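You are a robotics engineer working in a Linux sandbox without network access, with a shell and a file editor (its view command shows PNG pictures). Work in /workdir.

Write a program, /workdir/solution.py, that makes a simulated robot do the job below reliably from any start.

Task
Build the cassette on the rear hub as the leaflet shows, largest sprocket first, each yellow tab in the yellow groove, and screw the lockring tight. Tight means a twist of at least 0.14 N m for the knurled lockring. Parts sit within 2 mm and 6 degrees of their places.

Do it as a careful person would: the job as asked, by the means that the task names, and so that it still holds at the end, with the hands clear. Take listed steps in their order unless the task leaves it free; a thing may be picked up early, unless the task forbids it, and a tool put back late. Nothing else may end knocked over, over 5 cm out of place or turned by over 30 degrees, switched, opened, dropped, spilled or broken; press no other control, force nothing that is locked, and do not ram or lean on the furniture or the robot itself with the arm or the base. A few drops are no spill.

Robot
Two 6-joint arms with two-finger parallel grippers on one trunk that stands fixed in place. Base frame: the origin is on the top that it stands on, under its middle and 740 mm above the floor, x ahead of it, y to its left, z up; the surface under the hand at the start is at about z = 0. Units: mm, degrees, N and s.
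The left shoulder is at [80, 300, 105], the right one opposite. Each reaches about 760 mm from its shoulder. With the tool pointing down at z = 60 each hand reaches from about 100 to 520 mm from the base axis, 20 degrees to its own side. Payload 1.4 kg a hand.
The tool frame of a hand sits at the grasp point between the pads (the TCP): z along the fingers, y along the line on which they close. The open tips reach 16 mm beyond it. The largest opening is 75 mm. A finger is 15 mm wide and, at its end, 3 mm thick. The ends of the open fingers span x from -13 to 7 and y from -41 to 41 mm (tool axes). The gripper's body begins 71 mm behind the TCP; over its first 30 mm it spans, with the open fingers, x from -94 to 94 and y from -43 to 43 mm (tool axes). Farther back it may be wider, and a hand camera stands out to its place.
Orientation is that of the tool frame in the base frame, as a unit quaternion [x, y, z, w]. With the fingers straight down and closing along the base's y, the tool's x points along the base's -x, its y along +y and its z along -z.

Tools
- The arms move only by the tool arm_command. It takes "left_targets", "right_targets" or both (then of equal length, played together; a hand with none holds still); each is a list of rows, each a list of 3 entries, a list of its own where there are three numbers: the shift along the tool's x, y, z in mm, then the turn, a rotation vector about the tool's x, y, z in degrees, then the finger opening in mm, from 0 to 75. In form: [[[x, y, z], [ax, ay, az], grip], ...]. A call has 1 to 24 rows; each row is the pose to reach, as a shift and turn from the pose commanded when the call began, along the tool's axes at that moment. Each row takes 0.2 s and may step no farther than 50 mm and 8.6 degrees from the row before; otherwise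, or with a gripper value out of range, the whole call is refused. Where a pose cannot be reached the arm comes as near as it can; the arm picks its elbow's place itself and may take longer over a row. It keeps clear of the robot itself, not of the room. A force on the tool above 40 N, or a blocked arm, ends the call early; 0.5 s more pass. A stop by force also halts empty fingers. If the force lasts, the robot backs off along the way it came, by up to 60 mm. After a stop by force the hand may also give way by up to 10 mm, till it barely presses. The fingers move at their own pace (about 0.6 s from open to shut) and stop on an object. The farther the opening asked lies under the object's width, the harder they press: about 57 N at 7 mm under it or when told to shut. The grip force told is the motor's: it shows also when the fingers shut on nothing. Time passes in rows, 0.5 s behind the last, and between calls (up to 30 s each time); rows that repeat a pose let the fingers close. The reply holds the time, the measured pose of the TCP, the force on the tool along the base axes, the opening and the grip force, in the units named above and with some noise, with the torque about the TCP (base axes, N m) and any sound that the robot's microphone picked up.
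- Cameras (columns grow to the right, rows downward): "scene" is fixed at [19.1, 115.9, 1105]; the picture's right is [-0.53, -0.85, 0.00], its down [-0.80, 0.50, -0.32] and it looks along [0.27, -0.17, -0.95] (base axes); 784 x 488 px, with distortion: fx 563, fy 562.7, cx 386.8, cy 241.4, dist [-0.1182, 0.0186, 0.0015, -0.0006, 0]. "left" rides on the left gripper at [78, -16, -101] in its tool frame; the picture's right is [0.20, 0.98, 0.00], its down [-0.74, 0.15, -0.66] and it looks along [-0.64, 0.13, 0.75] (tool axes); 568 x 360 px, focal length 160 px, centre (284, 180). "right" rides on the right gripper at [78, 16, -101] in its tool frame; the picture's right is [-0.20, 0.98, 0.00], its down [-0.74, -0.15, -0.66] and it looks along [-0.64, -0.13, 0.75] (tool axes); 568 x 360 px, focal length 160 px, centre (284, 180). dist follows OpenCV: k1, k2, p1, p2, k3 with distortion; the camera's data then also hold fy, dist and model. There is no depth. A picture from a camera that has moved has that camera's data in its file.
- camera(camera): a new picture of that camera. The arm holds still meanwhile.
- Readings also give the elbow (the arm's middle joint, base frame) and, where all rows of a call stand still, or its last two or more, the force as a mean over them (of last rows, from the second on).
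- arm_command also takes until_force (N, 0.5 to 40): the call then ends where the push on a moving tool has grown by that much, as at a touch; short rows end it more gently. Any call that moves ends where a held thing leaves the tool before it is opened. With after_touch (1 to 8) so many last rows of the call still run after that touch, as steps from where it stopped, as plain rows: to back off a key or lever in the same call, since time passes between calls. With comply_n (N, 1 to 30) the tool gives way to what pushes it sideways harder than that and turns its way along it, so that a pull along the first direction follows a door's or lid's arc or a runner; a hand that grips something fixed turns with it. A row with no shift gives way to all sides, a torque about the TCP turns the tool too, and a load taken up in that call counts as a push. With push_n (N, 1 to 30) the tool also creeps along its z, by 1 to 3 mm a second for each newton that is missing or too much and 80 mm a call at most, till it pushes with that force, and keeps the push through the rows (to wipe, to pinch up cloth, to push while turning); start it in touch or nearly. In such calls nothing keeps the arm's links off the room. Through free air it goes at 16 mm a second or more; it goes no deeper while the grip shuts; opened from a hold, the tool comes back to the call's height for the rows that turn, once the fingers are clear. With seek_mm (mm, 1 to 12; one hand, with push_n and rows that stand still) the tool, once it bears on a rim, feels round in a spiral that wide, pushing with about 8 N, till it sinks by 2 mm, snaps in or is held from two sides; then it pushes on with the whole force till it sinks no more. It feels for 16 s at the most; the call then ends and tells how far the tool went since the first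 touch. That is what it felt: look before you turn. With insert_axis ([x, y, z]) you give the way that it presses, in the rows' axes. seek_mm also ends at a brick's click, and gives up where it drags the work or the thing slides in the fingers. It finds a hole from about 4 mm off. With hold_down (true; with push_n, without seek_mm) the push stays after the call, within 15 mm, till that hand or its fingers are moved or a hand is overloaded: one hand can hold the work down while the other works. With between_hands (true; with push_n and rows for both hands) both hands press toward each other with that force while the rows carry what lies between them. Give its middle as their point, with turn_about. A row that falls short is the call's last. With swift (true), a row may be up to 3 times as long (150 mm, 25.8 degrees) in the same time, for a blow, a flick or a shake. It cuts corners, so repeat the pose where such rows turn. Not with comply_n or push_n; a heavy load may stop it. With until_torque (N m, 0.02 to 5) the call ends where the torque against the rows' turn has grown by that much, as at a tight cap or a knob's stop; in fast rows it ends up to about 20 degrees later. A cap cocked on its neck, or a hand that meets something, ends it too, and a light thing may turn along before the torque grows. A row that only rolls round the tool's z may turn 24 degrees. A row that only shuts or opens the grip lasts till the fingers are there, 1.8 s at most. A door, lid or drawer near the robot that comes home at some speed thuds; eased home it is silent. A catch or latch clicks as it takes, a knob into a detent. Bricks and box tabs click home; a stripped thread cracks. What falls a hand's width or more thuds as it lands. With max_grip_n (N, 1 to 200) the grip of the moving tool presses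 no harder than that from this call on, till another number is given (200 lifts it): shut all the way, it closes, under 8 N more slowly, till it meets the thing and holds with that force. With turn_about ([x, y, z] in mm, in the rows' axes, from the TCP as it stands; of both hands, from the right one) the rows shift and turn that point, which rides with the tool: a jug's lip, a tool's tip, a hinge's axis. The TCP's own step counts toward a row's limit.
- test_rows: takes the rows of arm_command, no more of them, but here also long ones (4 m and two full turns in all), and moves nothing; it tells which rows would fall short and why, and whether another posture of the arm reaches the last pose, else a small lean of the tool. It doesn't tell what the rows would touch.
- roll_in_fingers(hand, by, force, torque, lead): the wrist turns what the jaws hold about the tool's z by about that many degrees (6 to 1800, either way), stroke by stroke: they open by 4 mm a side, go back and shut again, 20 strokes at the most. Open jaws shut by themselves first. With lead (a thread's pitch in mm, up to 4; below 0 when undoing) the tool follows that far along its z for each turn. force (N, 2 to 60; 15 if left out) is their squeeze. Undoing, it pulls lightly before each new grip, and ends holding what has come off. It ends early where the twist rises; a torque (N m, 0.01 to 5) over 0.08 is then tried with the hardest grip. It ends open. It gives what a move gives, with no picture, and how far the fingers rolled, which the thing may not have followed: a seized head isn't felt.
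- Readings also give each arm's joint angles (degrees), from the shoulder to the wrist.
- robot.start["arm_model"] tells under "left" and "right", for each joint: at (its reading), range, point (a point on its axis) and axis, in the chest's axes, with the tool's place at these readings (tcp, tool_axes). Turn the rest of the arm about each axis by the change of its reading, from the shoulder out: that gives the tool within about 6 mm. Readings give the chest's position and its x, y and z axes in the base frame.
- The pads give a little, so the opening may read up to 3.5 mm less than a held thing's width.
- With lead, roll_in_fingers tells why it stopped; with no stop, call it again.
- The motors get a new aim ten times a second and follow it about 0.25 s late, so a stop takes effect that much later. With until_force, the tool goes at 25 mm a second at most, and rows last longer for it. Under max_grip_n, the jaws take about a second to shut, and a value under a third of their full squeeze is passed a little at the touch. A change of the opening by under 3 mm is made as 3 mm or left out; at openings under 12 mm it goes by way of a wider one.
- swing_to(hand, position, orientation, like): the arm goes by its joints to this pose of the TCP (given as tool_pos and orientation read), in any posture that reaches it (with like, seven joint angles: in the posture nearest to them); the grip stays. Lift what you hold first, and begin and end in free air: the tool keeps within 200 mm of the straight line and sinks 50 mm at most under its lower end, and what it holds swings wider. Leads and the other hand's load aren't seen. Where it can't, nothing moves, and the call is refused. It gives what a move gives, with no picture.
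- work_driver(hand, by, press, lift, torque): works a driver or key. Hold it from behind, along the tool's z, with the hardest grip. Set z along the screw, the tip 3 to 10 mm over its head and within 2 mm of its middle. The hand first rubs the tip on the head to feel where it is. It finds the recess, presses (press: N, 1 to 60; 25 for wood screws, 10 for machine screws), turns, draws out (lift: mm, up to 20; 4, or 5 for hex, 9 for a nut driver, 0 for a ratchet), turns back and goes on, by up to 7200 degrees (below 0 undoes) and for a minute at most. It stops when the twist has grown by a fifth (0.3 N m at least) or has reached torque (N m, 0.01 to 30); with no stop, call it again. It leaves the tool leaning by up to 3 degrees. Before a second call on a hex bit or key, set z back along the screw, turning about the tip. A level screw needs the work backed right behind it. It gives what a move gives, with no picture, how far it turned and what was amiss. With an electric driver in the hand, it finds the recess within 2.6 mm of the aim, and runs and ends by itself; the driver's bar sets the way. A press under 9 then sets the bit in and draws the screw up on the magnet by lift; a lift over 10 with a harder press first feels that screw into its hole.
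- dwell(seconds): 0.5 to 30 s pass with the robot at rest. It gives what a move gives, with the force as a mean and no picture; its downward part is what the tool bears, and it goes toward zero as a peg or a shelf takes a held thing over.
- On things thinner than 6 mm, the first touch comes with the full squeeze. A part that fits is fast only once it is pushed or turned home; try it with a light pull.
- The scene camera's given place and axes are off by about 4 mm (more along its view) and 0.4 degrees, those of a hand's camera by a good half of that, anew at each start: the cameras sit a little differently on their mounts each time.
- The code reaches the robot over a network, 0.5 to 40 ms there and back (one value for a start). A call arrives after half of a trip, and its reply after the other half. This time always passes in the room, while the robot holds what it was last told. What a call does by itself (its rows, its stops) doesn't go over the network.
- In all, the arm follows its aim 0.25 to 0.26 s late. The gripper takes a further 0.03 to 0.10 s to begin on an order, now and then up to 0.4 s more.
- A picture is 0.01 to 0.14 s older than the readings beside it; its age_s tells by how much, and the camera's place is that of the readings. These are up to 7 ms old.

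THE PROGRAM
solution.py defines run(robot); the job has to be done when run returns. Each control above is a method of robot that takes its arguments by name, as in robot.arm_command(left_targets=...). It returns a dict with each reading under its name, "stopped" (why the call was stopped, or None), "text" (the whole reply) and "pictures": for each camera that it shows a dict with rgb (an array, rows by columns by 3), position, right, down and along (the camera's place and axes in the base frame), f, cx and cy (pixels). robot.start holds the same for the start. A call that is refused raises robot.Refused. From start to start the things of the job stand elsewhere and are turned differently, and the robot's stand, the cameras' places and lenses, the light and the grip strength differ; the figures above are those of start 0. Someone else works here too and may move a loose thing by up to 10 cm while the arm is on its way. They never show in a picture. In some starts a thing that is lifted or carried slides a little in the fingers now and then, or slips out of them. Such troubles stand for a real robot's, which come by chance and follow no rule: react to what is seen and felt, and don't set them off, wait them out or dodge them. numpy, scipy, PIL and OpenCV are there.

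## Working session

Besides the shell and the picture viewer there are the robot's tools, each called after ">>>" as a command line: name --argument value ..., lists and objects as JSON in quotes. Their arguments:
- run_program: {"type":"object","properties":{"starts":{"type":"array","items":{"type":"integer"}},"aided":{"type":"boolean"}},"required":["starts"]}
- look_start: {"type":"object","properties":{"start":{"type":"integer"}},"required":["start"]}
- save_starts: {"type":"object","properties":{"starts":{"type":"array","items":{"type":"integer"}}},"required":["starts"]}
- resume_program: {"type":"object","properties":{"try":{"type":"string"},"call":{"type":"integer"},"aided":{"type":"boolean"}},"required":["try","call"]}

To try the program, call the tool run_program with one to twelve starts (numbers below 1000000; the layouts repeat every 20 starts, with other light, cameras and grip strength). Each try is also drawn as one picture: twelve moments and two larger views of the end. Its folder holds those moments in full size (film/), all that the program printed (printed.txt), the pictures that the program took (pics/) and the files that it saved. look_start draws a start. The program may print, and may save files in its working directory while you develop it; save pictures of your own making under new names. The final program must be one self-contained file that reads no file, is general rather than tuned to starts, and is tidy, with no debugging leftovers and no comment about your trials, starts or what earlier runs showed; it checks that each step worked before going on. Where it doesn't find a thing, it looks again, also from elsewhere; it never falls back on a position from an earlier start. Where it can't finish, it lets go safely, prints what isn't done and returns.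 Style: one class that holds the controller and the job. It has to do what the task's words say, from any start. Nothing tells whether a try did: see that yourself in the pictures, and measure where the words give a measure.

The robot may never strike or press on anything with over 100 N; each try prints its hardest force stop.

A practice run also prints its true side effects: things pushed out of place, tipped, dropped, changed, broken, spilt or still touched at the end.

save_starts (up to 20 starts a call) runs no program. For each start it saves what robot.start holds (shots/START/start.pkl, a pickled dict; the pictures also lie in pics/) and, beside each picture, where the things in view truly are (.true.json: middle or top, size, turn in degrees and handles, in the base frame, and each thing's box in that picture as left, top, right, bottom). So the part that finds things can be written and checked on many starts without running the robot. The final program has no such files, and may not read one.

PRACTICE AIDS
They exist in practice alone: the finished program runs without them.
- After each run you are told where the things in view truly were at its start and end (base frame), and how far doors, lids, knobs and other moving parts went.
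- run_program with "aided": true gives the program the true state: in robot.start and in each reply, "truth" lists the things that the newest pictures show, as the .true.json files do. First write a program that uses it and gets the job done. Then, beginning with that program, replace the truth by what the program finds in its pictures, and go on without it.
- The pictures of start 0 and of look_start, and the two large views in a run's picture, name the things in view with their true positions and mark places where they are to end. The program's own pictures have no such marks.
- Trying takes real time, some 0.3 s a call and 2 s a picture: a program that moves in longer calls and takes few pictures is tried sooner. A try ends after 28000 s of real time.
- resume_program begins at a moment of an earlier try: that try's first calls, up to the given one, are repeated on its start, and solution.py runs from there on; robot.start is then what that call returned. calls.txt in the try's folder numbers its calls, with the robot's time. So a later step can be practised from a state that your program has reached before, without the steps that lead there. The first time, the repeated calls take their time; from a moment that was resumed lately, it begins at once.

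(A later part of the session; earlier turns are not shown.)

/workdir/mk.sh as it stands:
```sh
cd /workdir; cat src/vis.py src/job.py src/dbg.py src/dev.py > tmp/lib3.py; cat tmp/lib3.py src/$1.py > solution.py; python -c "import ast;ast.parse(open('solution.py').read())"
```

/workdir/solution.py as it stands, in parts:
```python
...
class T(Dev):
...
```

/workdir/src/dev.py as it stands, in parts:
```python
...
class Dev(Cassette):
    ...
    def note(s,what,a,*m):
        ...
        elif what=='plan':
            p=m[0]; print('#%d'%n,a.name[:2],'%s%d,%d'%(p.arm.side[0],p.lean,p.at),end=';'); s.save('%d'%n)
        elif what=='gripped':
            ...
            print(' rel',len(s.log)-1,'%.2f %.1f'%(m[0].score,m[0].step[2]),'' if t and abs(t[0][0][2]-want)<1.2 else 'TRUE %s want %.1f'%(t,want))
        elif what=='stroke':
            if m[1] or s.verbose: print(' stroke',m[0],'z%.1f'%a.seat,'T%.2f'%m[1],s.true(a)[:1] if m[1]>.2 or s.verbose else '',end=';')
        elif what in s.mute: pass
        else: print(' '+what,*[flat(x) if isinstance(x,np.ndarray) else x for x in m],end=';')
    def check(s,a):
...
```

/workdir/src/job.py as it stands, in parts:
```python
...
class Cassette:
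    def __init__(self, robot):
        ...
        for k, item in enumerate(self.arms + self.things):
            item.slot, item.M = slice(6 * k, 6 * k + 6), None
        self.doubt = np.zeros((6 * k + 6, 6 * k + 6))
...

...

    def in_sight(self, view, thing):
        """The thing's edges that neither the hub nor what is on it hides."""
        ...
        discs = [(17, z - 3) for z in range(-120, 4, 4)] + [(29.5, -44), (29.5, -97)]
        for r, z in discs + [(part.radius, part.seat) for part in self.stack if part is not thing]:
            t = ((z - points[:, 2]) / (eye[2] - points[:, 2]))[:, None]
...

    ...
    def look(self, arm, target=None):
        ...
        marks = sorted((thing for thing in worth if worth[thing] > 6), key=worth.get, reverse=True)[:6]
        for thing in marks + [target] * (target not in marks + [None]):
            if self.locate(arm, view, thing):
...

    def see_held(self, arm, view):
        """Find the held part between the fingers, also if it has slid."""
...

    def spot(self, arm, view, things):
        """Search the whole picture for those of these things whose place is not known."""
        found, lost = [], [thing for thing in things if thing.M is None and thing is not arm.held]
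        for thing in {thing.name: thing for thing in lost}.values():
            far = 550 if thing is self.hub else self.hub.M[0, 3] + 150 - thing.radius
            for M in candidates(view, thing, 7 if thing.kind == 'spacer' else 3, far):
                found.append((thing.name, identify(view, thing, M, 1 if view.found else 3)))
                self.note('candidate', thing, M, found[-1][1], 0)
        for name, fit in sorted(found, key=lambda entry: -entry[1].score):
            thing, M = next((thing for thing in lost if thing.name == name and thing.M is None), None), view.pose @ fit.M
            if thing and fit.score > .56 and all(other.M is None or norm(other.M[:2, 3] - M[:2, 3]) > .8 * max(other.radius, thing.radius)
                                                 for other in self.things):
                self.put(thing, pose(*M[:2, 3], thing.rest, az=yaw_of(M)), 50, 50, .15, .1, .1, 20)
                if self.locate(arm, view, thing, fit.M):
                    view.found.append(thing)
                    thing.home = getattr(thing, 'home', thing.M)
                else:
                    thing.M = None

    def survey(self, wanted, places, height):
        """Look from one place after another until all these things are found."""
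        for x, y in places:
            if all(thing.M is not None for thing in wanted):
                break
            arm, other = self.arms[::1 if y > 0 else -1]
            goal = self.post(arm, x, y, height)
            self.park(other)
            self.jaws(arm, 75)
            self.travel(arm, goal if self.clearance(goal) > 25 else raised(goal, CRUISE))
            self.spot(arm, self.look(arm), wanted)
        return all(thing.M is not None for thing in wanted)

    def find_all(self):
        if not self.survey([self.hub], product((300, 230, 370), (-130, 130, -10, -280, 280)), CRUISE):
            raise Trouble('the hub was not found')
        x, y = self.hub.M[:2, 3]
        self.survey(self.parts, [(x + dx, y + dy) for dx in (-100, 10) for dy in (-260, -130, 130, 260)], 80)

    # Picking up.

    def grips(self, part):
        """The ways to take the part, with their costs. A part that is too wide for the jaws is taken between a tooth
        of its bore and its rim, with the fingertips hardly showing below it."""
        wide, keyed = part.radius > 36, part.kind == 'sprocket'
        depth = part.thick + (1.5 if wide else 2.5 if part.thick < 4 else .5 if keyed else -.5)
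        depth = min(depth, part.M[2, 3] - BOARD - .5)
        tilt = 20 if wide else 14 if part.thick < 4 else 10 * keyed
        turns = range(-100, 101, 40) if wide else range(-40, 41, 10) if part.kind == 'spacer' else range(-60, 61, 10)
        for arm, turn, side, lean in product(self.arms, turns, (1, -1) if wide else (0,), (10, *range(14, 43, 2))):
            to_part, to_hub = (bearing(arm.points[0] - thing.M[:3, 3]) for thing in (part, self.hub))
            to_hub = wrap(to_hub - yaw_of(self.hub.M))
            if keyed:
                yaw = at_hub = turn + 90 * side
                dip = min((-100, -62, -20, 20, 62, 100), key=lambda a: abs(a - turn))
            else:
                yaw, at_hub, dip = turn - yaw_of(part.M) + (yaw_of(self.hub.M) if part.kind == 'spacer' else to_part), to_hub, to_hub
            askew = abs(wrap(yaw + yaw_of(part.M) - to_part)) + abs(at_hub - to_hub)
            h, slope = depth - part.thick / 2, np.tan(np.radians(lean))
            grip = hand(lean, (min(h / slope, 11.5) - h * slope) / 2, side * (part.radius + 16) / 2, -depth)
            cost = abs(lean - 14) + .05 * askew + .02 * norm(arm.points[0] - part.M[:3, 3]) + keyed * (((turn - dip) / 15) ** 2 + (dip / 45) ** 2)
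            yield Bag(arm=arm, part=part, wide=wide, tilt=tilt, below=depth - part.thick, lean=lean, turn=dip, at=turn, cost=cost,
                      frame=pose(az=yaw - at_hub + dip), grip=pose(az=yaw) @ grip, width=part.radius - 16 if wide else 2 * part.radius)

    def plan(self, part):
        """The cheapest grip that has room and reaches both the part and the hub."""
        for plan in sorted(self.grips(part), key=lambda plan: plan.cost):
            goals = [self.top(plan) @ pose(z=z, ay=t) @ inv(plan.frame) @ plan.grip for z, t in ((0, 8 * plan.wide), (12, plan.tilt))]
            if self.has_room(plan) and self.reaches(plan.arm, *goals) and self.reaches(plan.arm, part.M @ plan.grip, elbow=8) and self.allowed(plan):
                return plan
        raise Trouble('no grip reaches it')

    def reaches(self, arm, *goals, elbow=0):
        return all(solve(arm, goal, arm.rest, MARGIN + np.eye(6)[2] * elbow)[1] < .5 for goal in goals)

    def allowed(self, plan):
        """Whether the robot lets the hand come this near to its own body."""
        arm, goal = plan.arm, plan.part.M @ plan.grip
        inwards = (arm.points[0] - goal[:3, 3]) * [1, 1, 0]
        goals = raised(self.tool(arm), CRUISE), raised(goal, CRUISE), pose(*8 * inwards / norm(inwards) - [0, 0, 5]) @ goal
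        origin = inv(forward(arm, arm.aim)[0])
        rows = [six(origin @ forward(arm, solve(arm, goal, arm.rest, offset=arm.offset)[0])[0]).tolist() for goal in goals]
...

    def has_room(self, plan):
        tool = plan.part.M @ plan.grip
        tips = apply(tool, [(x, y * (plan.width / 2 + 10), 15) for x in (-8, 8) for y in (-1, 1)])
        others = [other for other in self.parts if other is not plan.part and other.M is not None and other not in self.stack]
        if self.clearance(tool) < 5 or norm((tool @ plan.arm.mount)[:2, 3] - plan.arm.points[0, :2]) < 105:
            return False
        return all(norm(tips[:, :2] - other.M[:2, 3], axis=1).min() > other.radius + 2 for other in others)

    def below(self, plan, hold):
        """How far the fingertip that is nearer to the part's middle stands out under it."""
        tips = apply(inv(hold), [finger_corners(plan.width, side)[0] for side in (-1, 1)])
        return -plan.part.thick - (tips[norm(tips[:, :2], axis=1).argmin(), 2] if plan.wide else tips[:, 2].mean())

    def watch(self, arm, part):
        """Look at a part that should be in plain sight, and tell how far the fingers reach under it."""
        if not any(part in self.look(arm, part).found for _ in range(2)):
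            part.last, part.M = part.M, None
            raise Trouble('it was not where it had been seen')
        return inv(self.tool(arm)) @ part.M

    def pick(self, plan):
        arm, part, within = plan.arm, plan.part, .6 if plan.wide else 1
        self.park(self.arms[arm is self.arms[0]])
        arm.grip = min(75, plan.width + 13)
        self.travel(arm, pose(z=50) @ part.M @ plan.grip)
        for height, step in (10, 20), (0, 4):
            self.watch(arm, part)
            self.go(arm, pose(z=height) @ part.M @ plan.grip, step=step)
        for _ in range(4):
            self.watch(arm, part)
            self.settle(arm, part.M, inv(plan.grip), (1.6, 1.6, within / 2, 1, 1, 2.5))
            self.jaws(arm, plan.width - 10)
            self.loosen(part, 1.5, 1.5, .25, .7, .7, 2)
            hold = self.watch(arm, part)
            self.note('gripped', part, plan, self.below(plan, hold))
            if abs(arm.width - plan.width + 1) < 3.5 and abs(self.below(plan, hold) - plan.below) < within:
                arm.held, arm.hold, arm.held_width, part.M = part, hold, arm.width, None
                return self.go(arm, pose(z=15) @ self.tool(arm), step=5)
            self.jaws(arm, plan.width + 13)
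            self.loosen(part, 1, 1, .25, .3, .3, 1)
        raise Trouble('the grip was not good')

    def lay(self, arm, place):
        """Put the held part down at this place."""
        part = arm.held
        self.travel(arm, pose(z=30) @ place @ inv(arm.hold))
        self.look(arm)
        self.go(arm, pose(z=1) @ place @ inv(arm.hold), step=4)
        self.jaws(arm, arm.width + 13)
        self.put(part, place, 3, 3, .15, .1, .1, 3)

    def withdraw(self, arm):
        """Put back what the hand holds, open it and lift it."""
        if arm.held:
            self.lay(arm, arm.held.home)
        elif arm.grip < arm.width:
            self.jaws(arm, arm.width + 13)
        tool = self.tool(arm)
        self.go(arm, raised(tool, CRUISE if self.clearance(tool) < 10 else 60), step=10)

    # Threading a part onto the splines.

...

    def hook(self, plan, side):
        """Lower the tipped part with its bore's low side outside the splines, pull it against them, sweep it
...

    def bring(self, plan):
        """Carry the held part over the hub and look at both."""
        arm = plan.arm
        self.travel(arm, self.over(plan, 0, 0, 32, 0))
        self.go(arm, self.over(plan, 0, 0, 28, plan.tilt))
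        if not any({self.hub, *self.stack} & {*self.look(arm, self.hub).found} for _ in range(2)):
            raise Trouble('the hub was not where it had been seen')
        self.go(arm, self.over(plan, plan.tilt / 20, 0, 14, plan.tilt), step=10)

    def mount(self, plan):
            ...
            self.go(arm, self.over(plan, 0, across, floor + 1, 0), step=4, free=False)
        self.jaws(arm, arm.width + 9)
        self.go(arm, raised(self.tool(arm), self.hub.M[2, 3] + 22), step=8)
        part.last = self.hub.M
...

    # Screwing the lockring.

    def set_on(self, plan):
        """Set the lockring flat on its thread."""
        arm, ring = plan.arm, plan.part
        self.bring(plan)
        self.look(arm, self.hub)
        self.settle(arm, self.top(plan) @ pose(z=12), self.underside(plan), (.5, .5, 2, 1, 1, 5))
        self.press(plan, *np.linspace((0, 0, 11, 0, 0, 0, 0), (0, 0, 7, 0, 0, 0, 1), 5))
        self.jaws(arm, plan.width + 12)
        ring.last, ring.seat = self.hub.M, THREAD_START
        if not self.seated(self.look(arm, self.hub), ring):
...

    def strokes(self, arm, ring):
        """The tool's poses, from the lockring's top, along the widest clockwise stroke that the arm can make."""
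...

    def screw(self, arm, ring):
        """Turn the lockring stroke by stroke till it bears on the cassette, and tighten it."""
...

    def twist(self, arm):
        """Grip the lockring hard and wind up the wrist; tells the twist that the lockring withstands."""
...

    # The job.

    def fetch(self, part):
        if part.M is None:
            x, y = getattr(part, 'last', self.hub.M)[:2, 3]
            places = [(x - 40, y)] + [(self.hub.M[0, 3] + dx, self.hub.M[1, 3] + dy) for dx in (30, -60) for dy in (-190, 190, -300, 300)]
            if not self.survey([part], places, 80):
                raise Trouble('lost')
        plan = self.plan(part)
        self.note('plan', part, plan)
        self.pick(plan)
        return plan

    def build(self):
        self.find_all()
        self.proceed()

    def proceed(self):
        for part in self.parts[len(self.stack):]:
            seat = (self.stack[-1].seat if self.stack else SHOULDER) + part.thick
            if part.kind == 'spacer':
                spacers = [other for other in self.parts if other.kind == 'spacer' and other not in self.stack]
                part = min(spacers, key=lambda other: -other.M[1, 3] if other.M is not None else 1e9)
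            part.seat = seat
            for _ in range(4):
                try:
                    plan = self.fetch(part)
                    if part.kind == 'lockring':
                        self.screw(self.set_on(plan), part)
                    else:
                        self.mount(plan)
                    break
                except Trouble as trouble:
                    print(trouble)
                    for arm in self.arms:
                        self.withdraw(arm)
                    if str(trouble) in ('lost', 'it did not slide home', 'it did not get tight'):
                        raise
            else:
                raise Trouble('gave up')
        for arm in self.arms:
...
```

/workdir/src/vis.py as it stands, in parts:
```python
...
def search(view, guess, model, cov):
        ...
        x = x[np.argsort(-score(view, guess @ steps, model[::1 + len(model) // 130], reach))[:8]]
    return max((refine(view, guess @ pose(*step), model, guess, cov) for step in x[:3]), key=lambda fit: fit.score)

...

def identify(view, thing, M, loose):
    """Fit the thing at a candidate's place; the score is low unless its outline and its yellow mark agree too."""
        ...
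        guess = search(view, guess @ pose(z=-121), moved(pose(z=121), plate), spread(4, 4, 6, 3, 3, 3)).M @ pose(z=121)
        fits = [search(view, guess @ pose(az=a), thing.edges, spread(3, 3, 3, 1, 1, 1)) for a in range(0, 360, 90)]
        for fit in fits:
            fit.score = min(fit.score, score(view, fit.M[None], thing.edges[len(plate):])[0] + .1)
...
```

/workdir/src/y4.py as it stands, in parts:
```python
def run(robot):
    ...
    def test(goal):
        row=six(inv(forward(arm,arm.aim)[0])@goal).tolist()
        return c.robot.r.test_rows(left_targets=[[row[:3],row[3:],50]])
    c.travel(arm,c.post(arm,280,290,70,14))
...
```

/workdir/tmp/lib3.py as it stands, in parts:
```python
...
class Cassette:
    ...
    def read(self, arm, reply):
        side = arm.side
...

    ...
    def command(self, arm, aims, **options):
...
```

```bash
cd /workdir; python - <<'E'
s=open('src/job.py').read()
def rep(a,b,new):
    global s
    i=s.index(a); j=s.index(b,i) if b else len(s)
    s=s[:i]+new+s[j:]
def sub(a,b):
    global s
    assert s.count(a)==1,(a,s.count(a)); s=s.replace(a,b)

sub("""    \"\"\"A step did not work and cannot be mended.\"\"\"""","""    \"\"\"A step did not work.\"\"\"""")
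sub("item.slot, item.M = slice(6 * k, 6 * k + 6), None","item.slot, item.M, item.last, item.home, item.tried = slice(6 * k, 6 * k + 6), None, None, None, []")
sub("""    def in_sight(self, view, thing):""","""    def lose(self, *things):
        for thing in things:
            thing.last, thing.M = thing.M, None

    def on_hub(self, part):
        return part.M is not None and part is not self.hub and part.M[2, 3] > 90

    def in_sight(self, view, thing):""")
sub("[(part.radius, part.seat) for part in self.stack if part is not thing]","[(part.radius, part.M[2, 3] - self.hub.M[2, 3]) for part in self.parts if part is not thing and self.on_hub(part)]")
rep("        for thing in marks + [target] * (target not in marks + [None]):","    def see_held",'''        view.found = self.locate_all(arm, view, marks + [target] * (target not in marks + [None]))
        self.note('looked', arm, view)
        return view

    def locate_all(self, arm, view, things):
        """Fit these things one after another. If few agree with the first, which may be a tooth off, begin with another."""
        def beliefs():
            return self.doubt.copy(), arm.offset, [thing.M for thing in self.things]

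        def believe(doubt, offset, poses):
            self.doubt, arm.offset = doubt.copy(), offset
            view.pose = self.tool(arm) @ arm.mount
            for thing, M in zip(self.things, poses):
                thing.M = M

        before, outcomes = beliefs(), []
        for k in range(min(3, len(things)) or 1):
            believe(*before)
            fits = {thing: fit for thing in things[k:] + things[:k] if (fit := self.locate(arm, view, thing))}
            outcomes.append((sum(fit.score - fit.surprise / 100 for fit in fits.values()), [*fits], beliefs()))
            if len(fits) > .6 * len(things):
                break
        _, found, after = max(outcomes, key=lambda outcome: outcome[0])
        believe(*after)
        return found

''')
# the other arm's offset is changed by a fit too
sub("return self.doubt.copy(), arm.offset, [thing.M for thing in self.things]","return self.doubt.copy(), [each.offset for each in self.arms], [thing.M for thing in self.things]")
sub("""        def believe(doubt, offset, poses):
            self.doubt, arm.offset = doubt.copy(), offset
""","""        def believe(doubt, offsets, poses):
            self.doubt, (self.arms[0].offset, self.arms[1].offset) = doubt.copy(), offsets
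""")
rep("    def spot(self","    def survey(self",'''    def spot(self, arm, view, things):
        """Search the whole picture for those of these things whose place is not known. A part that has been
        seen before may have fallen since, and then lies lower or aslant."""
        found, lost = [], [thing for thing in things if thing.M is None]
        for thing in {thing.name: thing for thing in lost}.values():
            far = 550 if thing is self.hub else self.hub.M[0, 3] + 150 - thing.radius * (thing.last is None)
            for M in candidates(view, thing, 7 if thing.kind == 'spacer' else 3, far):
                fit = identify(view, thing, M, 1 if view.found else 3)
                found.append((fit.score, thing.name, fit, True))
                if thing.last is not None and thing is not self.hub and fit.score < .9 and self.is_vacant(thing, M):
                    fit = max((identify(view, thing, T, 2.5) for T in fallen(view, thing, M)), key=lambda fit: fit.score)
                    found.append((fit.score - .04, thing.name, fit, False))
                self.note('candidate', thing, M, found[-1][2], 0)
        for merit, name, fit, level in sorted(found, key=lambda entry: -entry[0]):
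            thing, M = next((thing for thing in lost if thing.name == name and thing.M is None), None), view.pose @ fit.M
            if thing and merit > .56 and self.is_vacant(thing, M):
                if level and (thing.last is None or tilt_of(M) < 2.5 and abs(M[2, 3] - thing.rest) < 3):
                    self.put(thing, pose(*M[:2, 3], thing.rest, az=yaw_of(M)), 50, 50, .15, .1, .1, 20)
                else:
                    self.put(thing, M, 50, 50, 4, 6, 6, 20)
                if self.locate(arm, view, thing, fit.M):
                    view.found.append(thing)
                    thing.home = thing.M if thing.home is None else thing.home
                    self.note('spotted', thing)
                else:
                    thing.M = None

    def is_vacant(self, thing, M):
        """Whether no known thing is at this place. A fallen part may overlap another."""
        others = [other for other in self.things if other.M is not None]
        return all(norm(other.M[:2, 3] - M[:2, 3]) > (.8 * max(other.radius, thing.radius) if thing.last is None else 10) for other in others)

    def spot_on_hub(self, view, part, least):
        """Search for the part on the hub: in its place, where it joins the stack, stuck above it, or askew on top."""
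        self.put(part, self.hub.M @ pose(z=part.seat), .2, .2, .2, .1, .1, 1, like=self.hub)
        fit = search(view, inv(view.pose) @ part.M, self.in_sight(view, part), spread(.4, .4, 2, 1, 1, 1.5))
        self.note('released', part, fit)
        if fit.score < .65:
            guesses = [pose(z=z) for z in np.arange(part.seat + 5, part.thick, 5)]
            guesses += [pose(az=a) @ pose(t / 4, z=max(part.seat, part.thick) - t / 12, ay=t) @ pose(az=-a)
                        for t in (4, 14, 24, 34) for a in range(0, 360, 45)]
            other = max((identify(view, part, self.hub.M @ M, 2.5) for M in guesses), key=lambda fit: fit.score)
            self.note('other', other.score, six(inv(self.hub.M) @ view.pose @ other.M))
            fit = other if other.score > max(fit.score, .5) else fit
        off = gap(view.pose @ fit.M, part.M)
        if fit.score < least:
            part.M = None
        elif norm(off[:2]) < 1.2 and off[2] < 1.8 and norm(off[3:5]) < 4:
            self.stack.append(part)
        else:
            self.put(part, view.pose @ fit.M, 1, 1, 1, 2, 2, 2, like=self.hub)

''')
rep("    def survey(self","    # Picking up.",'''    def peer(self, x, y, height, other=False):
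        """Look at a place with the hand on that side, or with the other one."""
        arm, idle = self.arms[::1 if (y > 0) != other else -1]
        goal = self.post(arm, x, y, height)
        self.park(idle)
        self.jaws(arm, 75)
        self.travel(arm, goal if self.clearance(goal) > 25 else raised(goal, CRUISE))
        return arm, self.look(arm)

    def survey(self, wanted, places, height):
        """Look from one place after another until all these things are found."""
        for x, y in places:
            if any(thing.M is None for thing in wanted):
                self.spot(*self.peer(x, y, height), wanted)

    def find_hub(self):
        self.survey([self.hub], product((300, 230, 370), (-130, 130, -10, -280, 280)), CRUISE)
        if self.hub.M is None:
            raise Trouble('the hub was not found')
        for part in self.stack:
            self.put(part, self.hub.M @ pose(z=part.seat), .2, .2, .2, .1, .1, 1, like=self.hub)

    def find(self, part):
        """Look for the part where it was last seen, and then all over the board."""
        hub = self.hub.M[:2, 3]
        last = hub if part.last is None else part.last[:2, 3]
        for other in (False, True):
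            if part.M is None and norm(last - hub) < 60:
                self.spot_on_hub(self.peer(*hub, CRUISE, other)[1], part, .53)
        self.survey([part], [last + step for step in ((-40, 0), (-20, 70), (-20, -70), (-110, 0))], 80)
        self.survey([part], [hub + step for step in product((30, -100), (-130, 130, -280, 280))], 80)
        if part.M is None:
            raise Trouble('it was not found')

''')
rep("    def grips(self","    def reaches(self",'''    def grips(self, part):
        """The ways to take the part, with their costs. A part that is too wide for the jaws is taken between a tooth
        of its bore and its rim, with the fingertips hardly showing below it."""
        wide, keyed = part.radius > 36, part.kind == 'sprocket'
        width, tilt = (part.radius - 16, 20) if wide else (2 * part.radius, 14 if part.thick < 4 else 10 * keyed)
        full = part.thick + (1.6 if wide else 2.5 if part.thick < 4 else .5 if keyed else -.5)
        turns = range(-140, 181, 40) if wide else range(-170, 181, 10) if keyed else range(-40, 41, 10)

        def grip(yaw, side, lean, depth):
            h, slope = depth - part.thick / 2, np.tan(np.radians(lean))
            return pose(az=yaw) @ hand(lean, (min(h / slope, 11.5) - h * slope) / 2, side * (part.radius + 16) / 2, -depth)

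        for arm, turn, side, lean in product(self.arms, turns, (1, -1) if wide else (0,), (10, *range(14, 43, 2))):
            to_part, to_hub = (bearing(arm.points[0] - thing.M[:3, 3]) for thing in (part, self.hub))
            to_hub = wrap(to_hub - yaw_of(self.hub.M))
            if keyed:
                yaw = at_hub = turn + 90 * side
                dip = min((-100, -62, -20, 20, 62, 100), key=lambda a: abs(a - turn))
            else:
                yaw, at_hub, dip = turn - yaw_of(part.M) + (yaw_of(self.hub.M) if part.kind == 'spacer' else to_part), to_hub, to_hub
            tips = apply(part.M @ grip(yaw, side, lean, full) @ TIP, [(0, -width / 2, 0), (0, width / 2, 0)])
            depth = full - np.clip(BOARD - tips[:, 2].min(), 0, full - part.thick + .3)
            askew = abs(wrap(yaw + yaw_of(part.M) - to_part)) + abs(wrap(at_hub - to_hub))
            cost = abs(lean - 14) + .05 * askew + .02 * norm(arm.points[0] - part.M[:3, 3]) + 3 * part.tried.count((arm, turn, side))
            cost += 3 * (full - depth) + keyed * min(((turn - dip) / 15) ** 2 + (dip / 45) ** 2, 6)
            direct = depth > 2 + .9 * wide and (abs(turn) <= (100 if wide else 60))
            yield Bag(arm=arm, part=part, wide=wide, width=width, tilt=tilt, below=depth - part.thick, turn=dip, direct=direct,
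                      frame=pose(az=yaw - at_hub + dip), grip=grip(yaw, side, lean, depth), cost=cost, way=(arm, turn, side), lean=lean)

    def plan(self, part):
        """The cheapest grip that has room and can put the part on the hub, or else back on its rest."""
        plans = sorted(self.grips(part), key=lambda plan: plan.cost)
        for direct, plan in product((True, False), plans):
            if plan.direct >= direct and self.has_room(plan) and self.reaches(plan.arm, part.M @ plan.grip, elbow=8):
                goals = [self.top(plan) @ pose(z=z, ay=t) @ inv(plan.frame) @ plan.grip for z, t in ((0, 8 * plan.wide), (12, plan.tilt))]
                if (self.reaches(plan.arm, *goals) if direct else self.resting(plan.arm, part, plan.grip) is not None) and self.allowed(plan):
                    plan.direct = direct
                    part.tried.append(plan.way)
                    return plan
        self.lose(part)
        raise Trouble('no grip reaches it')

    def resting(self, arm, part, grip):
        """The part's pose on its rest, turned no more than this arm and grip need; None if out of reach."""
        for turn in sorted(range(-160, 181, 20), key=abs):
            place = part.home @ pose(az=turn)
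            if self.reaches(arm, place @ grip) and self.clearance(place @ grip) > 5:
                return place

''')
rep("    def has_room(self","    def below(self",'''    def has_room(self, plan):
        """Whether the hand fits there; notes how far the jaws may open. On the hub, a finger has to go beside the axle."""
        tool, high = plan.part.M @ plan.grip, self.on_hub(plan.part)
        if self.clearance(tool) < 5 and not high or norm((tool @ plan.arm.mount)[:2, 3] - plan.arm.points[0, :2]) < 105:
            return False
        solids = [(other.M, 0, other.radius + 2, 1) for other in self.parts if other is not plan.part and other.M is not None and (high or other not in self.stack)]
        solids += [(self.hub.M, 0, 9, 8.5), (self.hub.M, 14.3, 17.6, 0), (self.hub.M, 0, 17.6, -5)]
        for plan.slack in np.arange(6.5, 1 if high else 6, -.5):
            points = [(x, side * (plan.width / 2 + plan.slack + y), z) for side in (-1, 1) for z, back, thick in ((15, -5.6, 2.5), (5, -12, 3.6))
                      for x in np.linspace(back, 7, 5) for y in (0, thick)]
            for M, inner, outer, top in solids:
                x, y, z = apply(inv(M) @ tool, points).T
                if ((inner < np.hypot(x, y)) & (np.hypot(x, y) < outer) & (z < top)).any():
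                    break
            else:
                return True
        return False

''')
sub("            part.last, part.M = part.M, None\n","            self.lose(part)\n")
rep("    def pick(self","    # Threading a part",'''    def pick(self, plan):
        arm, part, within = plan.arm, plan.part, .6 if plan.wide else 1
        opening, close = plan.width + 2 * plan.slack, min(1.6, plan.slack / 4)
        self.park(self.arms[arm is self.arms[0]])
        arm.grip = min(75, opening)
        self.travel(arm, part.M @ pose(z=30 if self.on_hub(part) else 50) @ plan.grip)
        for height, step in (10, 20), (0, 4):
            self.watch(arm, part)
            self.go(arm, part.M @ pose(z=height) @ plan.grip, step=step)
            if height and self.on_hub(part):
                self.watch(arm, part)
                self.settle(arm, part.M @ pose(z=5), inv(plan.grip), (close, close, 2, 1, 1, 2.5))
        for _ in range(4):
            self.watch(arm, part)
            self.settle(arm, part.M, inv(plan.grip), (close, close, within / 2, 1, 1, 2.5))
            self.jaws(arm, plan.width - 10)
            self.loosen(part, 1.5, 1.5, .25, .7, .7, 2)
            if tilt_of(part.M) > 2:
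                self.loosen(part, 0, 0, 1, 2, 2, 0)
            hold = self.watch(arm, part)
            self.note('gripped', part, plan, self.below(plan, hold))
            if abs(arm.width - plan.width + 1) < 3.5 and abs(self.below(plan, hold) - plan.below) < within:
                arm.held, arm.hold, arm.held_width, part.M = part, hold, arm.width, None
                return self.go(arm, pose(z=15) @ self.tool(arm), step=5)
            self.jaws(arm, opening)
            self.loosen(part, 1, 1, .25, .3, .3, 1)
        raise Trouble('the grip was not good')

    def lay(self, arm):
        """Put the held part back on its rest."""
        part = arm.held
        place = self.resting(arm, part, inv(arm.hold))
        place = part.home if place is None else place
        self.travel(arm, pose(z=30) @ place @ inv(arm.hold))
        self.look(arm)
        self.go(arm, pose(z=.5) @ place @ inv(arm.hold), step=4)
        self.jaws(arm, arm.width + 13)
        part.last = place

    def withdraw(self, arm):
        """Put back what the hand holds, open it and lift it."""
        if arm.held:
            self.lay(arm)
        elif arm.grip < arm.width - 2:
            self.jaws(arm, arm.width + 9)
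        tool = self.tool(arm)
        goal = raised(tool, CRUISE if self.clearance(tool) < 10 else 60)
        if goal[2, 3] > tool[2, 3] + 10:
            self.go(arm, goal, step=10)

''')
rep("    def hook(self","    def bring(self",'''    def land(self, plan, out, across):
        """Lower the tipped part at this place by the shoulder alone, till the low side of its bore is beside the splines."""
        arm, low = plan.arm, plan.tilt / 8 * (1 if plan.wide else .5)
        q = solve(arm, self.over(plan, out, across, plan.tilt / 5, plan.tilt), arm.q, offset=arm.offset)[0] + arm.offset
        lift = np.eye(6)[1] / forward(arm, q, self.underside(plan))[1][2, 1]
        start = forward(arm, q + 4 * lift, self.underside(plan))[0]
        self.go(arm, start @ inv(self.underside(plan)), step=4)
        self.look(arm, self.hub)
        self.settle(arm, start, self.underside(plan), (1, .8, 2, 2, 2, 1))
        for extra in (0, 1.5, 3):
            if self.where(plan)[2] > low + 1.8:
                self.play(arm, [arm.q - lift * (self.where(plan)[2] - low + extra) * n / 4 for n in range(1, 5)], free=False)

    def hook(self, plan, side):
        """Pull the tipped part's bore against the splines, sweep it sideways and rock it till the teeth mesh, and
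        level it as far as the fingers allow. Tells whether it then stays centred."""
        arm, tilt, k = plan.arm, plan.tilt, plan.tilt / 20
        out, across = (3.5, 2.5 * side) if plan.wide else (4.5, 0)
        self.land(plan, out, across)
        z = (3.5 if plan.wide else 1.5) * k
        self.press(plan, *np.linspace((*self.where(plan)[:2], z, tilt, 0, 0, 1), (2 * k, across, z, tilt, 0, 3, 1.7), 4))
        if plan.part.kind == 'sprocket':
            self.press(plan, *[(1.5 * k, v * side, .85 * z, tilt, 1.5 * (-1) ** (n // 2), 3, 1.7) for n, v in enumerate(np.linspace(2, -2.5, 8))])
            self.press(plan, *[(k, v * side, .6 * z, tilt, yaw, 3, 1.7) for v, yaw in ((-1.3, 1.5), (0, 1.5), (1.5, -1.5), (.7, -1), (0, 0))])
            below = self.below(plan, arm.hold)
            z, end = (below - .7, np.clip(4.4 + 1.8 * below, 5.5, 7.5)) if plan.wide else (0, tilt / 2)
            self.press(plan, *np.linspace((k, 0, k, tilt, 0, 2.5, 1.7), (0, 0, z, end, 0, 2.5, 1.7), 6))
            for roll in (4 * side, -6 * side, 0):
                self.look(arm, self.hub)
                self.note('level', self.where(plan)[:5])
                if self.where(plan)[0] < .4 or not roll:
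                    break
                self.press(plan, *[(0, 0, z + abs(r) / 4, end, 0, r, 2.5, 1.7) for r in roll * np.array([.5, 1, 1, .5, 0, -.5, -1, -1, -.5, 0, .15, 0])])
            k, tilt = 0, end
        if not plan.wide:
            self.press(plan, *np.linspace((k, 0, k, tilt, 0, 2.5, 1.7), (0, 0, -2, 0, 0, 1.5, 1.7), 6), (0, 0, -3.5, 0, 0, 0, 1.7), (0, 0, -4, 0, 0, 0, 1.7))
            self.look(arm, self.hub)
        out, across, z, roll, tilt, _ = self.where(plan)
        self.note('hooked', self.where(plan), 'p%.1f' % self.below(plan, arm.hold))
        if plan.wide:
            return -1 < out < .4 and abs(across) < 1.3 and z < 2.2 and abs(roll) < 3.5 and tilt < 9
        return z < -1.3 and np.hypot(out, across) < 2

''')
sub("""            raise Trouble('the hub was not where it had been seen')
""","""            self.lose(self.hub, *self.stack)
            raise Trouble('the hub was not where it had been seen')
        if plan.wide and not .5 < self.below(plan, arm.hold) < 3:
            raise Trouble('it has slid in the fingers')
""")
rep("        self.jaws(arm, arm.width + 9)\n        self.go(arm, raised(self.tool(arm), self.hub.M[2, 3] + 22)","    # Screwing the lockring.",'''        self.release(arm, 22)

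    def release(self, arm, height):
        """Let the held part go on the hub, and see where it has got to."""
        part = arm.held
        self.jaws(arm, arm.width + 9)
        self.go(arm, raised(self.tool(arm), self.hub.M[2, 3] + height), step=8)
        part.last = self.hub.M
        self.spot_on_hub(self.look(arm, self.hub), part, .4)

    def tamp(self, part):
        """Push a part that is stuck on the splines down to its place with both fingertips."""
        arm, idle = sorted(self.arms, key=lambda arm: norm(arm.points[0] - self.hub.M[:3, 3]))

        def goal(z, lean):
            return self.post(arm, *self.hub.M[:3, 3] + [0, 0, z], lean)

        lean = next((lean for lean in range(14, 40, 2) if self.reaches(arm, goal(15, lean))), 40)
        self.lose(part)
        self.park(idle)
        arm.grip = 38
        self.travel(arm, goal(15, lean))
        self.look(arm, self.hub)
        self.settle(arm, goal(5, lean), np.eye(4), (1, 1, 2, 2, 2, 4))
        self.go(arm, goal(part.seat - 3, lean), step=4, until_force=15)
        self.go(arm, goal(22, lean), step=8)
        self.spot_on_hub(self.look(arm, self.hub), part, .4)

''')
rep("        self.jaws(arm, plan.width + 12)\n        ring.last","    def strokes(self","        self.release(arm, 0)\n\n")
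sub("        arm, ring = plan.arm, plan.part\n        self.bring(plan)\n        self.look(arm, self.hub)\n","        arm = plan.arm\n        self.bring(plan)\n        self.look(arm, self.hub)\n")
rep("    def screw(self","    def twist(self",'''    def screw(self, ring):
        """Turn the lockring stroke by stroke till it bears on the cassette, and tighten it."""
        arm, idle = sorted(self.arms, key=lambda arm: norm(arm.points[0] - self.hub.M[:3, 3]))
        poses, opening = self.strokes(arm, ring), 2 * ring.radius + 12
        swing = 6 * (len(poses) - 1)
        self.note('strokes', swing, round(180 - tilt_of(poses[0])))
        self.park(idle)
        arm.grip = opening
        self.travel(arm, self.hub.M @ pose(z=ring.seat + 15) @ poses[0])
        for turned in range(0, 12 * 360, swing):
            if not any(ring in self.look(arm, ring).found for _ in range(2)) or turned > 900 and ring.seat > THREAD_START - .8:
                self.lose(self.stack.pop())
                raise Trouble('it is not on its thread')
            ring.seat = max(THREAD_END, ring.M[2, 3] - self.hub.M[2, 3])
            path = [self.hub.M @ pose(z=ring.seat) @ M for M in poses]
            if (abs(gap(path[0], self.tool(arm))[:3]) > (2.5, 2.5, 1)).any():
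                self.settle(arm, path[0], np.eye(4), (2, 2, .8, 2, 2, 4))
            twist = self.twist(arm) if ring.seat < THREAD_END + 1 else 0
            self.note('stroke', ring, turned, twist)
            if twist > TIGHT:
                return self.jaws(arm, opening)
            self.jaws(arm, 0, 20)
            whole = self.follow(arm, path[1:], until_torque=.15)
            self.jaws(arm, opening)
            self.follow(arm, path[-2::-1] if whole else chain([self.tool(arm), path[0]], 5, 6))
            ring.M = pose(z=-swing / 400 * whole) @ ring.M
            self.loosen(ring, 0, 0, .2, 0, 0, 0)
        raise Trouble('it did not get tight')

''')
rep("    # The job.",None,'''    # The job.

    def advance(self, part):
        """Do the next thing that brings the part nearer to its place; tells whether it is finished."""
        for arm in self.arms:
            self.withdraw(arm)
        if self.hub.M is None:
            self.find_hub()
        if part.M is None:
            self.find(part)
        if part not in self.stack:
            if self.on_hub(part) and part.M[2, 3] < self.hub.M[2, 3] + part.thick - 2 and tilt_of(part.M) < 12:
                self.tamp(part)
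            else:
                plan = self.plan(part)
                self.note('plan', part, plan)
                self.pick(plan)
                if plan.direct:
                    (self.set_on if part.kind == 'lockring' else self.mount)(plan)
        if part.kind == 'lockring' and part in self.stack:
            self.screw(part)
        return part in self.stack

    def fit(self, part):
        for _ in range(12):
            try:
                if self.advance(part):
                    return
            except Trouble as trouble:
                print(f'{part.name}: {trouble}')
        raise Trouble(f'the {part.name} could not be fitted')

    def build(self):
        self.find_hub()
        self.survey(self.parts, [self.hub.M[:2, 3] + step for step in product((-100, 10), (-260, -130, 130, 260))], 80)
        self.proceed()

    def proceed(self):
        for part in self.parts[len(self.stack):]:
            if part.kind == 'spacer':
                spacers = [other for other in self.parts if other.kind == 'spacer' and other not in self.stack]
                part = min(spacers, key=lambda other: -other.M[1, 3] if other.M is not None else 1e9)
            part.seat = THREAD_START if part.kind == 'lockring' else (self.stack[-1].seat if self.stack else SHOULDER) + part.thick
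            self.fit(part)
        for arm in self.arms:
            self.withdraw(arm)
            self.park(arm)

    def note(self, *what):
        pass

''')
open('src/job.py','w').write(s)

s=open('src/vis.py').read()
sub("for step in x[:3]), key=lambda fit: fit.score)","for step in x[:3]), key=lambda fit: fit.score - fit.surprise / 150)")
sub("""def identify(view""",'''def fallen(view, thing, M):
    """Poses along the line of sight to M in which the part lies on the board, flat or propped up."""
    eye = view.pose[:3, 3]
    for tilt, a in [(0, 0), *product((7, 14, 21), range(0, 360, 45))]:
        z = BOARD + min(thing.rest - BOARD, 2 * thing.thick if thing.kind == 'lockring' else thing.thick) + thing.radius * np.sin(np.radians(tilt))
        yield pose(*eye + (M[:3, 3] - eye) * (z - eye[2]) / (M[2, 3] - eye[2]), az=a) @ pose(ay=tilt) @ pose(az=-a)


def identify(view''')
sub("""        fits = [search(view, guess @ pose(az=a), thing.edges, spread(3, 3, 3, 1, 1, 1)) for a in range(0, 360, 90)]
""","""        if thing.last is not None:
            turn = 90 * round(yaw_of(inv(view.pose @ guess) @ thing.last) / 90)
            return search(view, guess @ pose(az=turn), plate, spread(3, 3, 3, 1, 1, 1))
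        fits = [search(view, guess @ pose(az=a), thing.edges, spread(3, 3, 3, 1, 1, 1)) for a in range(0, 360, 90)]
""")
open('src/vis.py','w').write(s)

s=open('src/dev.py').read()
sub("'%s%d,%d'%(p.arm.side[0],p.lean,p.at),end=';')","'%s%d,%d'%(p.arm.side[0],p.lean,p.way[1])+' rescue'*(not p.direct)+' slack%.1f'%p.slack*(p.slack<6.5),end=';')")
sub("        elif what=='stroke':","""        elif what=='spotted':
            if a.last is not None: print(' spotted',len(s.log)-1,flat(a.M[:3,3]-a.M[:3,2]*a.thick/2),'y%.0f t%.0f'%(yaw_of(a.M)+90,tilt_of(a.M)),s.near(a),end=';')
        elif what=='stroke':""")
sub("""        else: print(' '+what,*[flat(x) if isinstance(x,np.ndarray) else x for x in m],end=';')""","""        else: print(' '+what,*[flat(x) if isinstance(x,np.ndarray) else '%.2f'%x if isinstance(x,float) else x for x in (a,*m)],end=';')
    def near(s,t):
        T=s.robot.truth; T=T.get('things',[]) if isinstance(T,dict) else T
        T=sorted([x for x in T if x['name'].startswith(truename(t))],key=lambda x:norm(np.array(x['centre'])-t.M[:3,3]))[:1]
        return [(flat(x['centre']),x['yaw'],x['tilt']) for x in T]""")
open('src/dev.py','w').write(s)
E
cat > src/y14.py <<'E'
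import os
class Drop(Dev):
    def mount(s,plan):
        if not s.todo: return Dev.mount(s,plan) if s.mode=='hub' else s.done(plan)
        s.todo=0; arm=plan.arm; part=plan.part; R=s.R
        if s.mode=='hub':
            s.bring(plan); t=R.choice([0,0,8,16]); o=R.normal(size=2)*1.8; s.go(arm,s.over(plan,o[0]+t/6,o[1],3+t/5,t,R.normal()*2),step=4)
        else:
            d=R.normal(size=2)*(30 if s.k%2 else 10); s.go(arm,pose(*d,R.choice([15,60,140]))@s.tool(arm))
        M=s.tool(arm)@arm.hold; s.jaws(arm,arm.width+9); part.last=M; print(' DROP',flat(M[:3,3]),end=';'); raise Trouble('dropped')
    set_on=mount
    def done(s,plan): print(' RECOVERED'); raise StopIteration
def run(robot):
    k=int(os.getcwd().split('start')[-1]); mode=MODES[k]
    with logged():
        c=(Dev if mode=='lock' else Drop)(Counted(robot)); c.mode=mode; c.R=np.random.default_rng(k)
        try:
            c.find_hub(); c.survey(c.parts,[c.hub.M[:2,3]+d for d in product((-100,10),(-260,-130,130,260))],80)
            if mode=='lock':
                p=c.parts[-1]; p.seat=THREAD_START; c.fit(p)
            for c.k in range(9*(mode!='lock')):
                if c.robot.n>260: break
                p=c.parts[c.k if mode=='hub' else (5*c.k+k)%17]; c.todo=1
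                p.seat=THREAD_START if p.kind=='lockring' else (c.stack[-1].seat if c.stack else SHOULDER)+p.thick
                try: c.fit(p)
                except StopIteration: pass
            print('DONE')
        finally: c.dump()
MODES={0:'lock',13:'lock',2:'lock',1:'hub',4:'hub',5:'hub',8:'hub',3:'board',6:'board',9:'board',10:'board',18:'board'}
E
sh mk.sh y14; python -m pyflakes solution.py 2>/dev/null | head; cat tmp/o2.py
```

```text
import sys; sys.path.insert(0,'tmp')
from lib3 import *
class R:
    Refused=Exception
    def __init__(s,k): s.start=pickle.load(open('shots/%d/start.pkl'%k,'rb'))
B={28:(425,185,-82),26:(428,-448,-104),24:(435,40,-85),22:(438,-310,-73),20:(285,200,-99),18:(295,-465,-78),16:(310,85,-96),14:(320,-358,-106),12:(320,-8,-80)}
c=Dev(Counted(R(0))); c.allowed=lambda p:True; print(c.arms[0].limits.T)
def P(t):
    try: return c.plan(t)
    except Trouble: pass
for sx,sy in ((0,0),(0,50),(0,100),(0,150),(-50,-50),(-50,100)):
    c.hub.M=pose(350+sx,-130+sy,140.8,az=180); k=0
    for t in c.parts:
        if t.kind=='sprocket': x,y,a=B[int(t.name[:2])]; t.M=pose(x+sx,y+sy,t.rest,az=a-90)
        elif t.kind=='spacer': t.M=pose(226+sx,94-75*k+sy,t.rest); k+=1
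        else: t.M=pose(328+sx,-266+sy,t.rest)
    print(sx,sy,*['%s:%s'%(t.name[:2],p and '%s%d,%d'%(p.arm.side[0],p.lean,p.at)) for t in c.parts if t.kind!='spacer' for p in [P(t)]])
    print([(a.side,6*len(p)-6,round(180-tilt_of(p[0]))) for a in c.arms if c.reaches(a,c.hub.M@pose(az=bearing(apply(inv(c.hub.M),a.points[0])))@hand(30,z=20)) for p in [c.strokes(a,Bag(seat=15))]])
```

```bash
cd /workdir; cat > tmp/o3.py <<'E'
import sys,time; sys.path.insert(0,'tmp')
from lib3 import *
# offline: on-hub finder, fallen finder and plans on logged pictures
def state(run,start,i):
    D=loadlog(run,start); e=D['log'][i]
    class R: Refused=Exception; start=pickle.load(open('shots/0/start.pkl','rb'))
    c=Dev(Counted(R())); c.allowed=lambda p:True; c.log=[dict(tag='')]; c.robot.truth=e['truth']; c.doubt*=.01
    for t,(n,M) in zip(c.things,e['things']): t.M=M; t.home=M
    for n,z in e['stack']:
        t=next(t for t in c.parts if t.name==n and t.M is not None and t.M[2,3]>90 and t not in c.stack and abs(t.M[2,3]-c.hub.M[2,3]-z)<1.5); t.seat=z; c.stack.append(t)
    a=c.arms[e['side']=='right']; a.q=e['q']; a.offset=e['offset']; a.mount=e['mount']; v=logview(e); v.found=[1]
    return c,a,v,D
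for st,i,name in ((2,107,'18'),(13,27,'28'),(9,77,'22'),(0,144,'20'),(18,160,'16'),(2,91,'20')):
    c,a,v,D=state(50,st,i); p=next(t for t in c.parts if t.name[:2]==name); p.M=None; p.last=c.hub.M; p.seat=(c.stack[-1].seat if c.stack else SHOULDER)+p.thick
    p.home=[dict(e['things'])[p.name] for e in D['log'] if dict(e['things'])[p.name] is not None][0]
    t=time.time(); c.spot_on_hub(v,p,.4); print('\n',st,'t%.1f'%(time.time()-t),p in c.stack,p.M is not None and (six(inv(c.hub.M)@p.M),c.near(p)))
    if p.M is not None and p not in c.stack:
        t=time.time()
        try: q=c.plan(p); print('  plan',q.arm.side,q.way[1:],q.lean,q.direct,q.slack,q.below,'t%.1f'%(time.time()-t))
        except Trouble as e: print(e,time.time()-t)
for st,i,name in ((1,71,'22'),(1,75,'22'),(6,56,'24'),(6,60,'24'),(6,51,'24'),(0,118,'20')):
    c,a,v,D=state(50,st,i); p=next(t for t in c.parts if t.name[:2]==name); p.M=None; p.last=c.hub.M
    p.home=[dict(e['things'])[p.name] for e in D['log'] if dict(e['things'])[p.name] is not None][0]
    t=time.time(); c.spot(a,v,[p]); print('\n',st,'t%.1f'%(time.time()-t))
    if p.M is not None:
        t=time.time()
        try: q=c.plan(p); print('  plan',q.arm.side,q.way[1:],q.lean,q.direct,q.slack,q.below,'t%.1f'%(time.time()-t))
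        except Trouble as e: print(e,time.time()-t)
E
python tmp/o3.py; sed -i 's/p.at)/p.way[1])/' tmp/o2.py; python tmp/o2.py
```

```text
 rel 0 0.29 -1.7 TRUE [([350.0, 20.0, 141.0], -92.0, 1)] want 127.5
 other 0.77 0.6 0.0 1.6 0.9 -0.9 -1.0;
 2 t1.3 False (array([ 0.59,  0.  ,  1.6 ,  0.88, -0.87, -0.99]), [('350.0 20.0 141.0', -92.0, 1)])
  plan left (20, -1) 14 True 3.5 1.6000000000000003 t0.1
 rel 0 0.16 -3.7 TRUE [([300.0, -179.0, 141.0], -88.0, 4)] want 106.0
 other 0.68 0.4 -1.0 1.3 2.7 3.2 1.9;
 13 t2.0 False (array([ 0.38, -1.03,  1.3 ,  2.68,  3.24,  1.87]), [('300.0 -179.0 141.0', -88.0, 4)])
  plan right (-60, 1) 14 True 3.5 1.6000000000000003 t0.1
 rel 0 0.19 -1.1 TRUE [([353.0, -28.0, 141.0], -82.0, 11)] want 118.9
 other 0.63 -1.2 -1.3 1.8 8.2 -5.9 7.1;
 9 t1.6 False (array([-1.24, -1.34,  1.76,  8.17, -5.87,  7.09]), [('353.0 -28.0 141.0', -82.0, 11)])
  plan right (-60, 1) 20 True 4.0 1.6000000000000003 t0.2
 rel 0 0.19 2.0 TRUE [([354.0, -135.0, 139.0], -81.0, 26)] want 123.2
 other 0.54 -2.7 4.9 0.4 -21.9 -12.5 11.3;
 0 t1.5 False (array([ -2.66,   4.87,   0.41, -21.92, -12.49,  11.25]), [('354.0 -135.0 139.0', -81.0, 26)])
  plan right (60, -1) 36 True 1.5 1.6000000000000003 t1.3
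 rel 0 0.47 0.1 
 other 0.39 -0.6 5.9 0.1 -22.2 -4.8 -14.7;
 18 t1.2 True (array([ 0. ,  0. , -8.1, -0. , -0. ,  0. ]), [('302.0 -30.0 132.0', -89.0, 0)])
 rel 0 0.58 0.3 
 other 0.39 -0.3 -0.1 -16.7 -0.4 0.2 -0.1;
 2 t1.4 True (array([ -0. ,   0. , -16.7,  -0. ,  -0. ,  -0. ]), [('351.0 20.0 123.0', -90.0, 0)])
 spotted 0 440.3 -77.7 12.7 y247 t10 [('438.0 -79.0 17.0', -113.0, 9)];
 1 t1.6
  plan right (-20, 1) 16 False 6.5 -0.30000000000000004 t0.2
 spotted 0 443.2 -82.1 16.3 y250 t9 [('440.0 -82.0 17.0', -111.0, 9)];
 1 t3.7
  plan right (-20, 1) 14 True 6.5 1.6000000000000003 t0.1
 spotted 0 413.4 31.8 13.9 y-86 t5 [('413.0 31.0 14.0', -86.0, 5)];
 6 t3.3
  plan right (100, -1) 14 True 6.5 1.6000000000000003 t0.1
 spotted 0 418.4 34.6 16.9 y-80 t5 [('419.0 34.0 15.0', -80.0, 6)];
 6 t4.7
  plan left (20, -1) 24 True 6.5 1.6000000000000003 t0.2
 spotted 0 445.0 92.6 16.9 y-84 t0 [('445.0 91.0 17.0', -84.0, 0)];
 6 t1.1
  plan left (20, -1) 24 True 6.5 1.6000000000000003 t0.3
 spotted 0 286.7 187.4 23.1 y257 t18 [('289.0 191.0 23.0', -102.0, 18)];
 0 t1.6
  plan right (-20, 1) 14 True 6.5 1.6000000000000003 t0.2
[[-148.  -88.   42.  -88.    2. -118.]
 [ 173.  118.  175.   88.  178.  118.]]
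0 0 28:l32,20 26:r14,-60 24:r24,100 22:r14,-60 20:l32,20 18:r14,-60 16:r14,30 14:r14,20 12:r14,20 lo:r14,0
[('right', 84, 14)]
0 50 28:l24,20 26:r14,-20 24:l24,20 22:r14,-20 20:l24,20 18:r14,60 16:r18,60 14:r14,30 12:r14,10 lo:r14,-10
[('left', 84, 30), ('right', 84, 14)]
0 100 28:l18,-100 26:r14,100 24:l16,20 22:r14,60 20:l16,-100 18:r14,-20 16:l16,-20 14:r14,40 12:l16,-20 lo:r14,-20
[('left', 84, 20), ('right', 84, 14)]
0 150 28:l14,-60 26:r14,-20 24:l18,60 22:r14,100 20:l14,-60 18:r14,100 16:l14,-30 14:r14,50 12:l14,-10 lo:r16,-30
[('left', 84, 16), ('right', 84, 18)]
-50 -50 28:r24,-60 26:r14,60 24:r14,-20 22:r14,20 20:r14,-20 18:r14,20 16:r14,20 14:r14,-10 12:r14,20 lo:r14,10
[('right', 84, 14)]
-50 100 28:l14,-20 26:r14,20 24:l14,-20 22:r14,-20 20:l14,-60 18:r14,-20 16:l14,-40 14:r14,10 12:l14,-20 lo:r14,-40
[('left', 84, 16), ('right', 84, 14)]
```

```bash
cd /workdir; cat > tmp/mock.py <<'E'
import sys,time,os; sys.path.insert(0,'tmp')
from lib3 import *
class R:
    Refused=Exception
    def __init__(s): s.start=pickle.load(open('shots/0/start.pkl','rb')); s.w={'left':75,'right':75}; s.obj=0
    def test_rows(s,**k): return dict(text='')
    def arm_command(s,**k):
        side='left' if 'left_targets' in k else 'right'; a=c.arms[side=='right']; rows=k[side+'_targets']; assert 0<len(rows)<25
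        P=np.eye(4)
        for r in rows:
            Q=pose(*r[0],*r[1]); d=six(inv(P)@Q); assert norm(d[:3])<50 and norm(d[3:])<8.6,d; P=Q; assert 0<=r[2]<=75
        M=forward(a,a.aim)[0]@P; q=solve(a,M,a.aim,-30)[0]; q=np.clip(a.motors,q-FRICTION,q+FRICTION); M=forward(a,q)[0]; g=rows[-1][2]
        w=max(g,s.obj-1) if g<s.obj-5 else g
        return {'stopped':None,'text':'',side+'_tool_pos':M[:3,3],side+'_orientation':Rotation.from_matrix(M[:3,:3]).as_quat(),side+'_joint angles':np.insert(q,2,0),side+'_width':w,side+'_wrist_torque':[0,0,np.random.rand()*.4],side+'_ft_force':[0,0,0]}
class Mk(Dev):
    def look(s,arm,target=None): s.robot.n+=1; s.log.append(dict(tag='')); return Bag(found=s.things)
    def pick(s,plan): s.robot.r.obj=plan.width; Dev.pick(s,plan)
    def spot_on_hub(s,v,p,least):
        if p.kind=='spacer' and not hasattr(s,'once'): s.once=1; s.put(p,s.hub.M@pose(z=-9),0,0,0,0,0,0)
        else: s.put(p,s.hub.M@pose(z=p.seat),0,0,0,0,0,0); s.stack.append(p); print()
    def save(s,t): pass
    def spot(s,arm,v,things):
        for t in things: t.M=t.home
B={28:(425,185,-82),26:(428,-448,-104),24:(435,40,-85),22:(438,-310,-73),20:(285,200,-99),18:(295,-465,-78),16:(310,85,-96),14:(320,-358,-106),12:(320,-8,-80)}
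c=Mk(Counted(R())); sx,sy=0,100
c.hub.home=pose(350+sx,-130+sy,140.8,az=180); k=0
for t in c.parts:
    if t.kind=='sprocket': x,y,a=B[int(t.name[:2])]; t.home=pose(x+sx,y+sy,t.rest,az=a-90)
    elif t.kind=='spacer': t.home=pose(226+sx,94-75*k+sy,t.rest); k+=1
    else: t.home=pose(328+sx,-266+sy,t.rest)
c.build(); print('DONE',c.robot.n)
E
timeout 500 python tmp/mock.py 2>&1 | cut -c1-250 | tail -30
```

```text
Traceback (most recent call last):
  File "/workdir/tmp/mock.py", line 31, in <module>
    c.build(); print('DONE',c.robot.n)
    ~~~~~~~^^
  File "/workdir/tmp/lib3.py", line 1109, in build
    self.proceed()
    ~~~~~~~~~~~~^^
  File "/workdir/tmp/lib3.py", line 1117, in proceed
    self.fit(part)
    ~~~~~~~~^^^^^^
  File "/workdir/tmp/lib3.py", line 1100, in fit
    if self.advance(part):
       ~~~~~~~~~~~~^^^^^^
  File "/workdir/tmp/lib3.py", line 1089, in advance
    self.note('plan', part, plan)
    ~~~~~~~~~^^^^^^^^^^^^^^^^^^^^
  File "/workdir/tmp/lib3.py", line 1189, in note
    p=m[0]; print('#%d'%n,a.name[:2],'%s%d,%d'%(p.arm.side[0],p.lean,p.way[1])+' rescue'*(not p.direct)+' slack%.1f'%p.slack*(p.slack<6.5),end=';'); s.save('%d'%n)
                                                                                                        ~~~~~~~~~~~~~~~~~~~~^^~~~~~~~~~~~~
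TypeError: can't multiply sequence by non-int of type 'numpy.bool'
```

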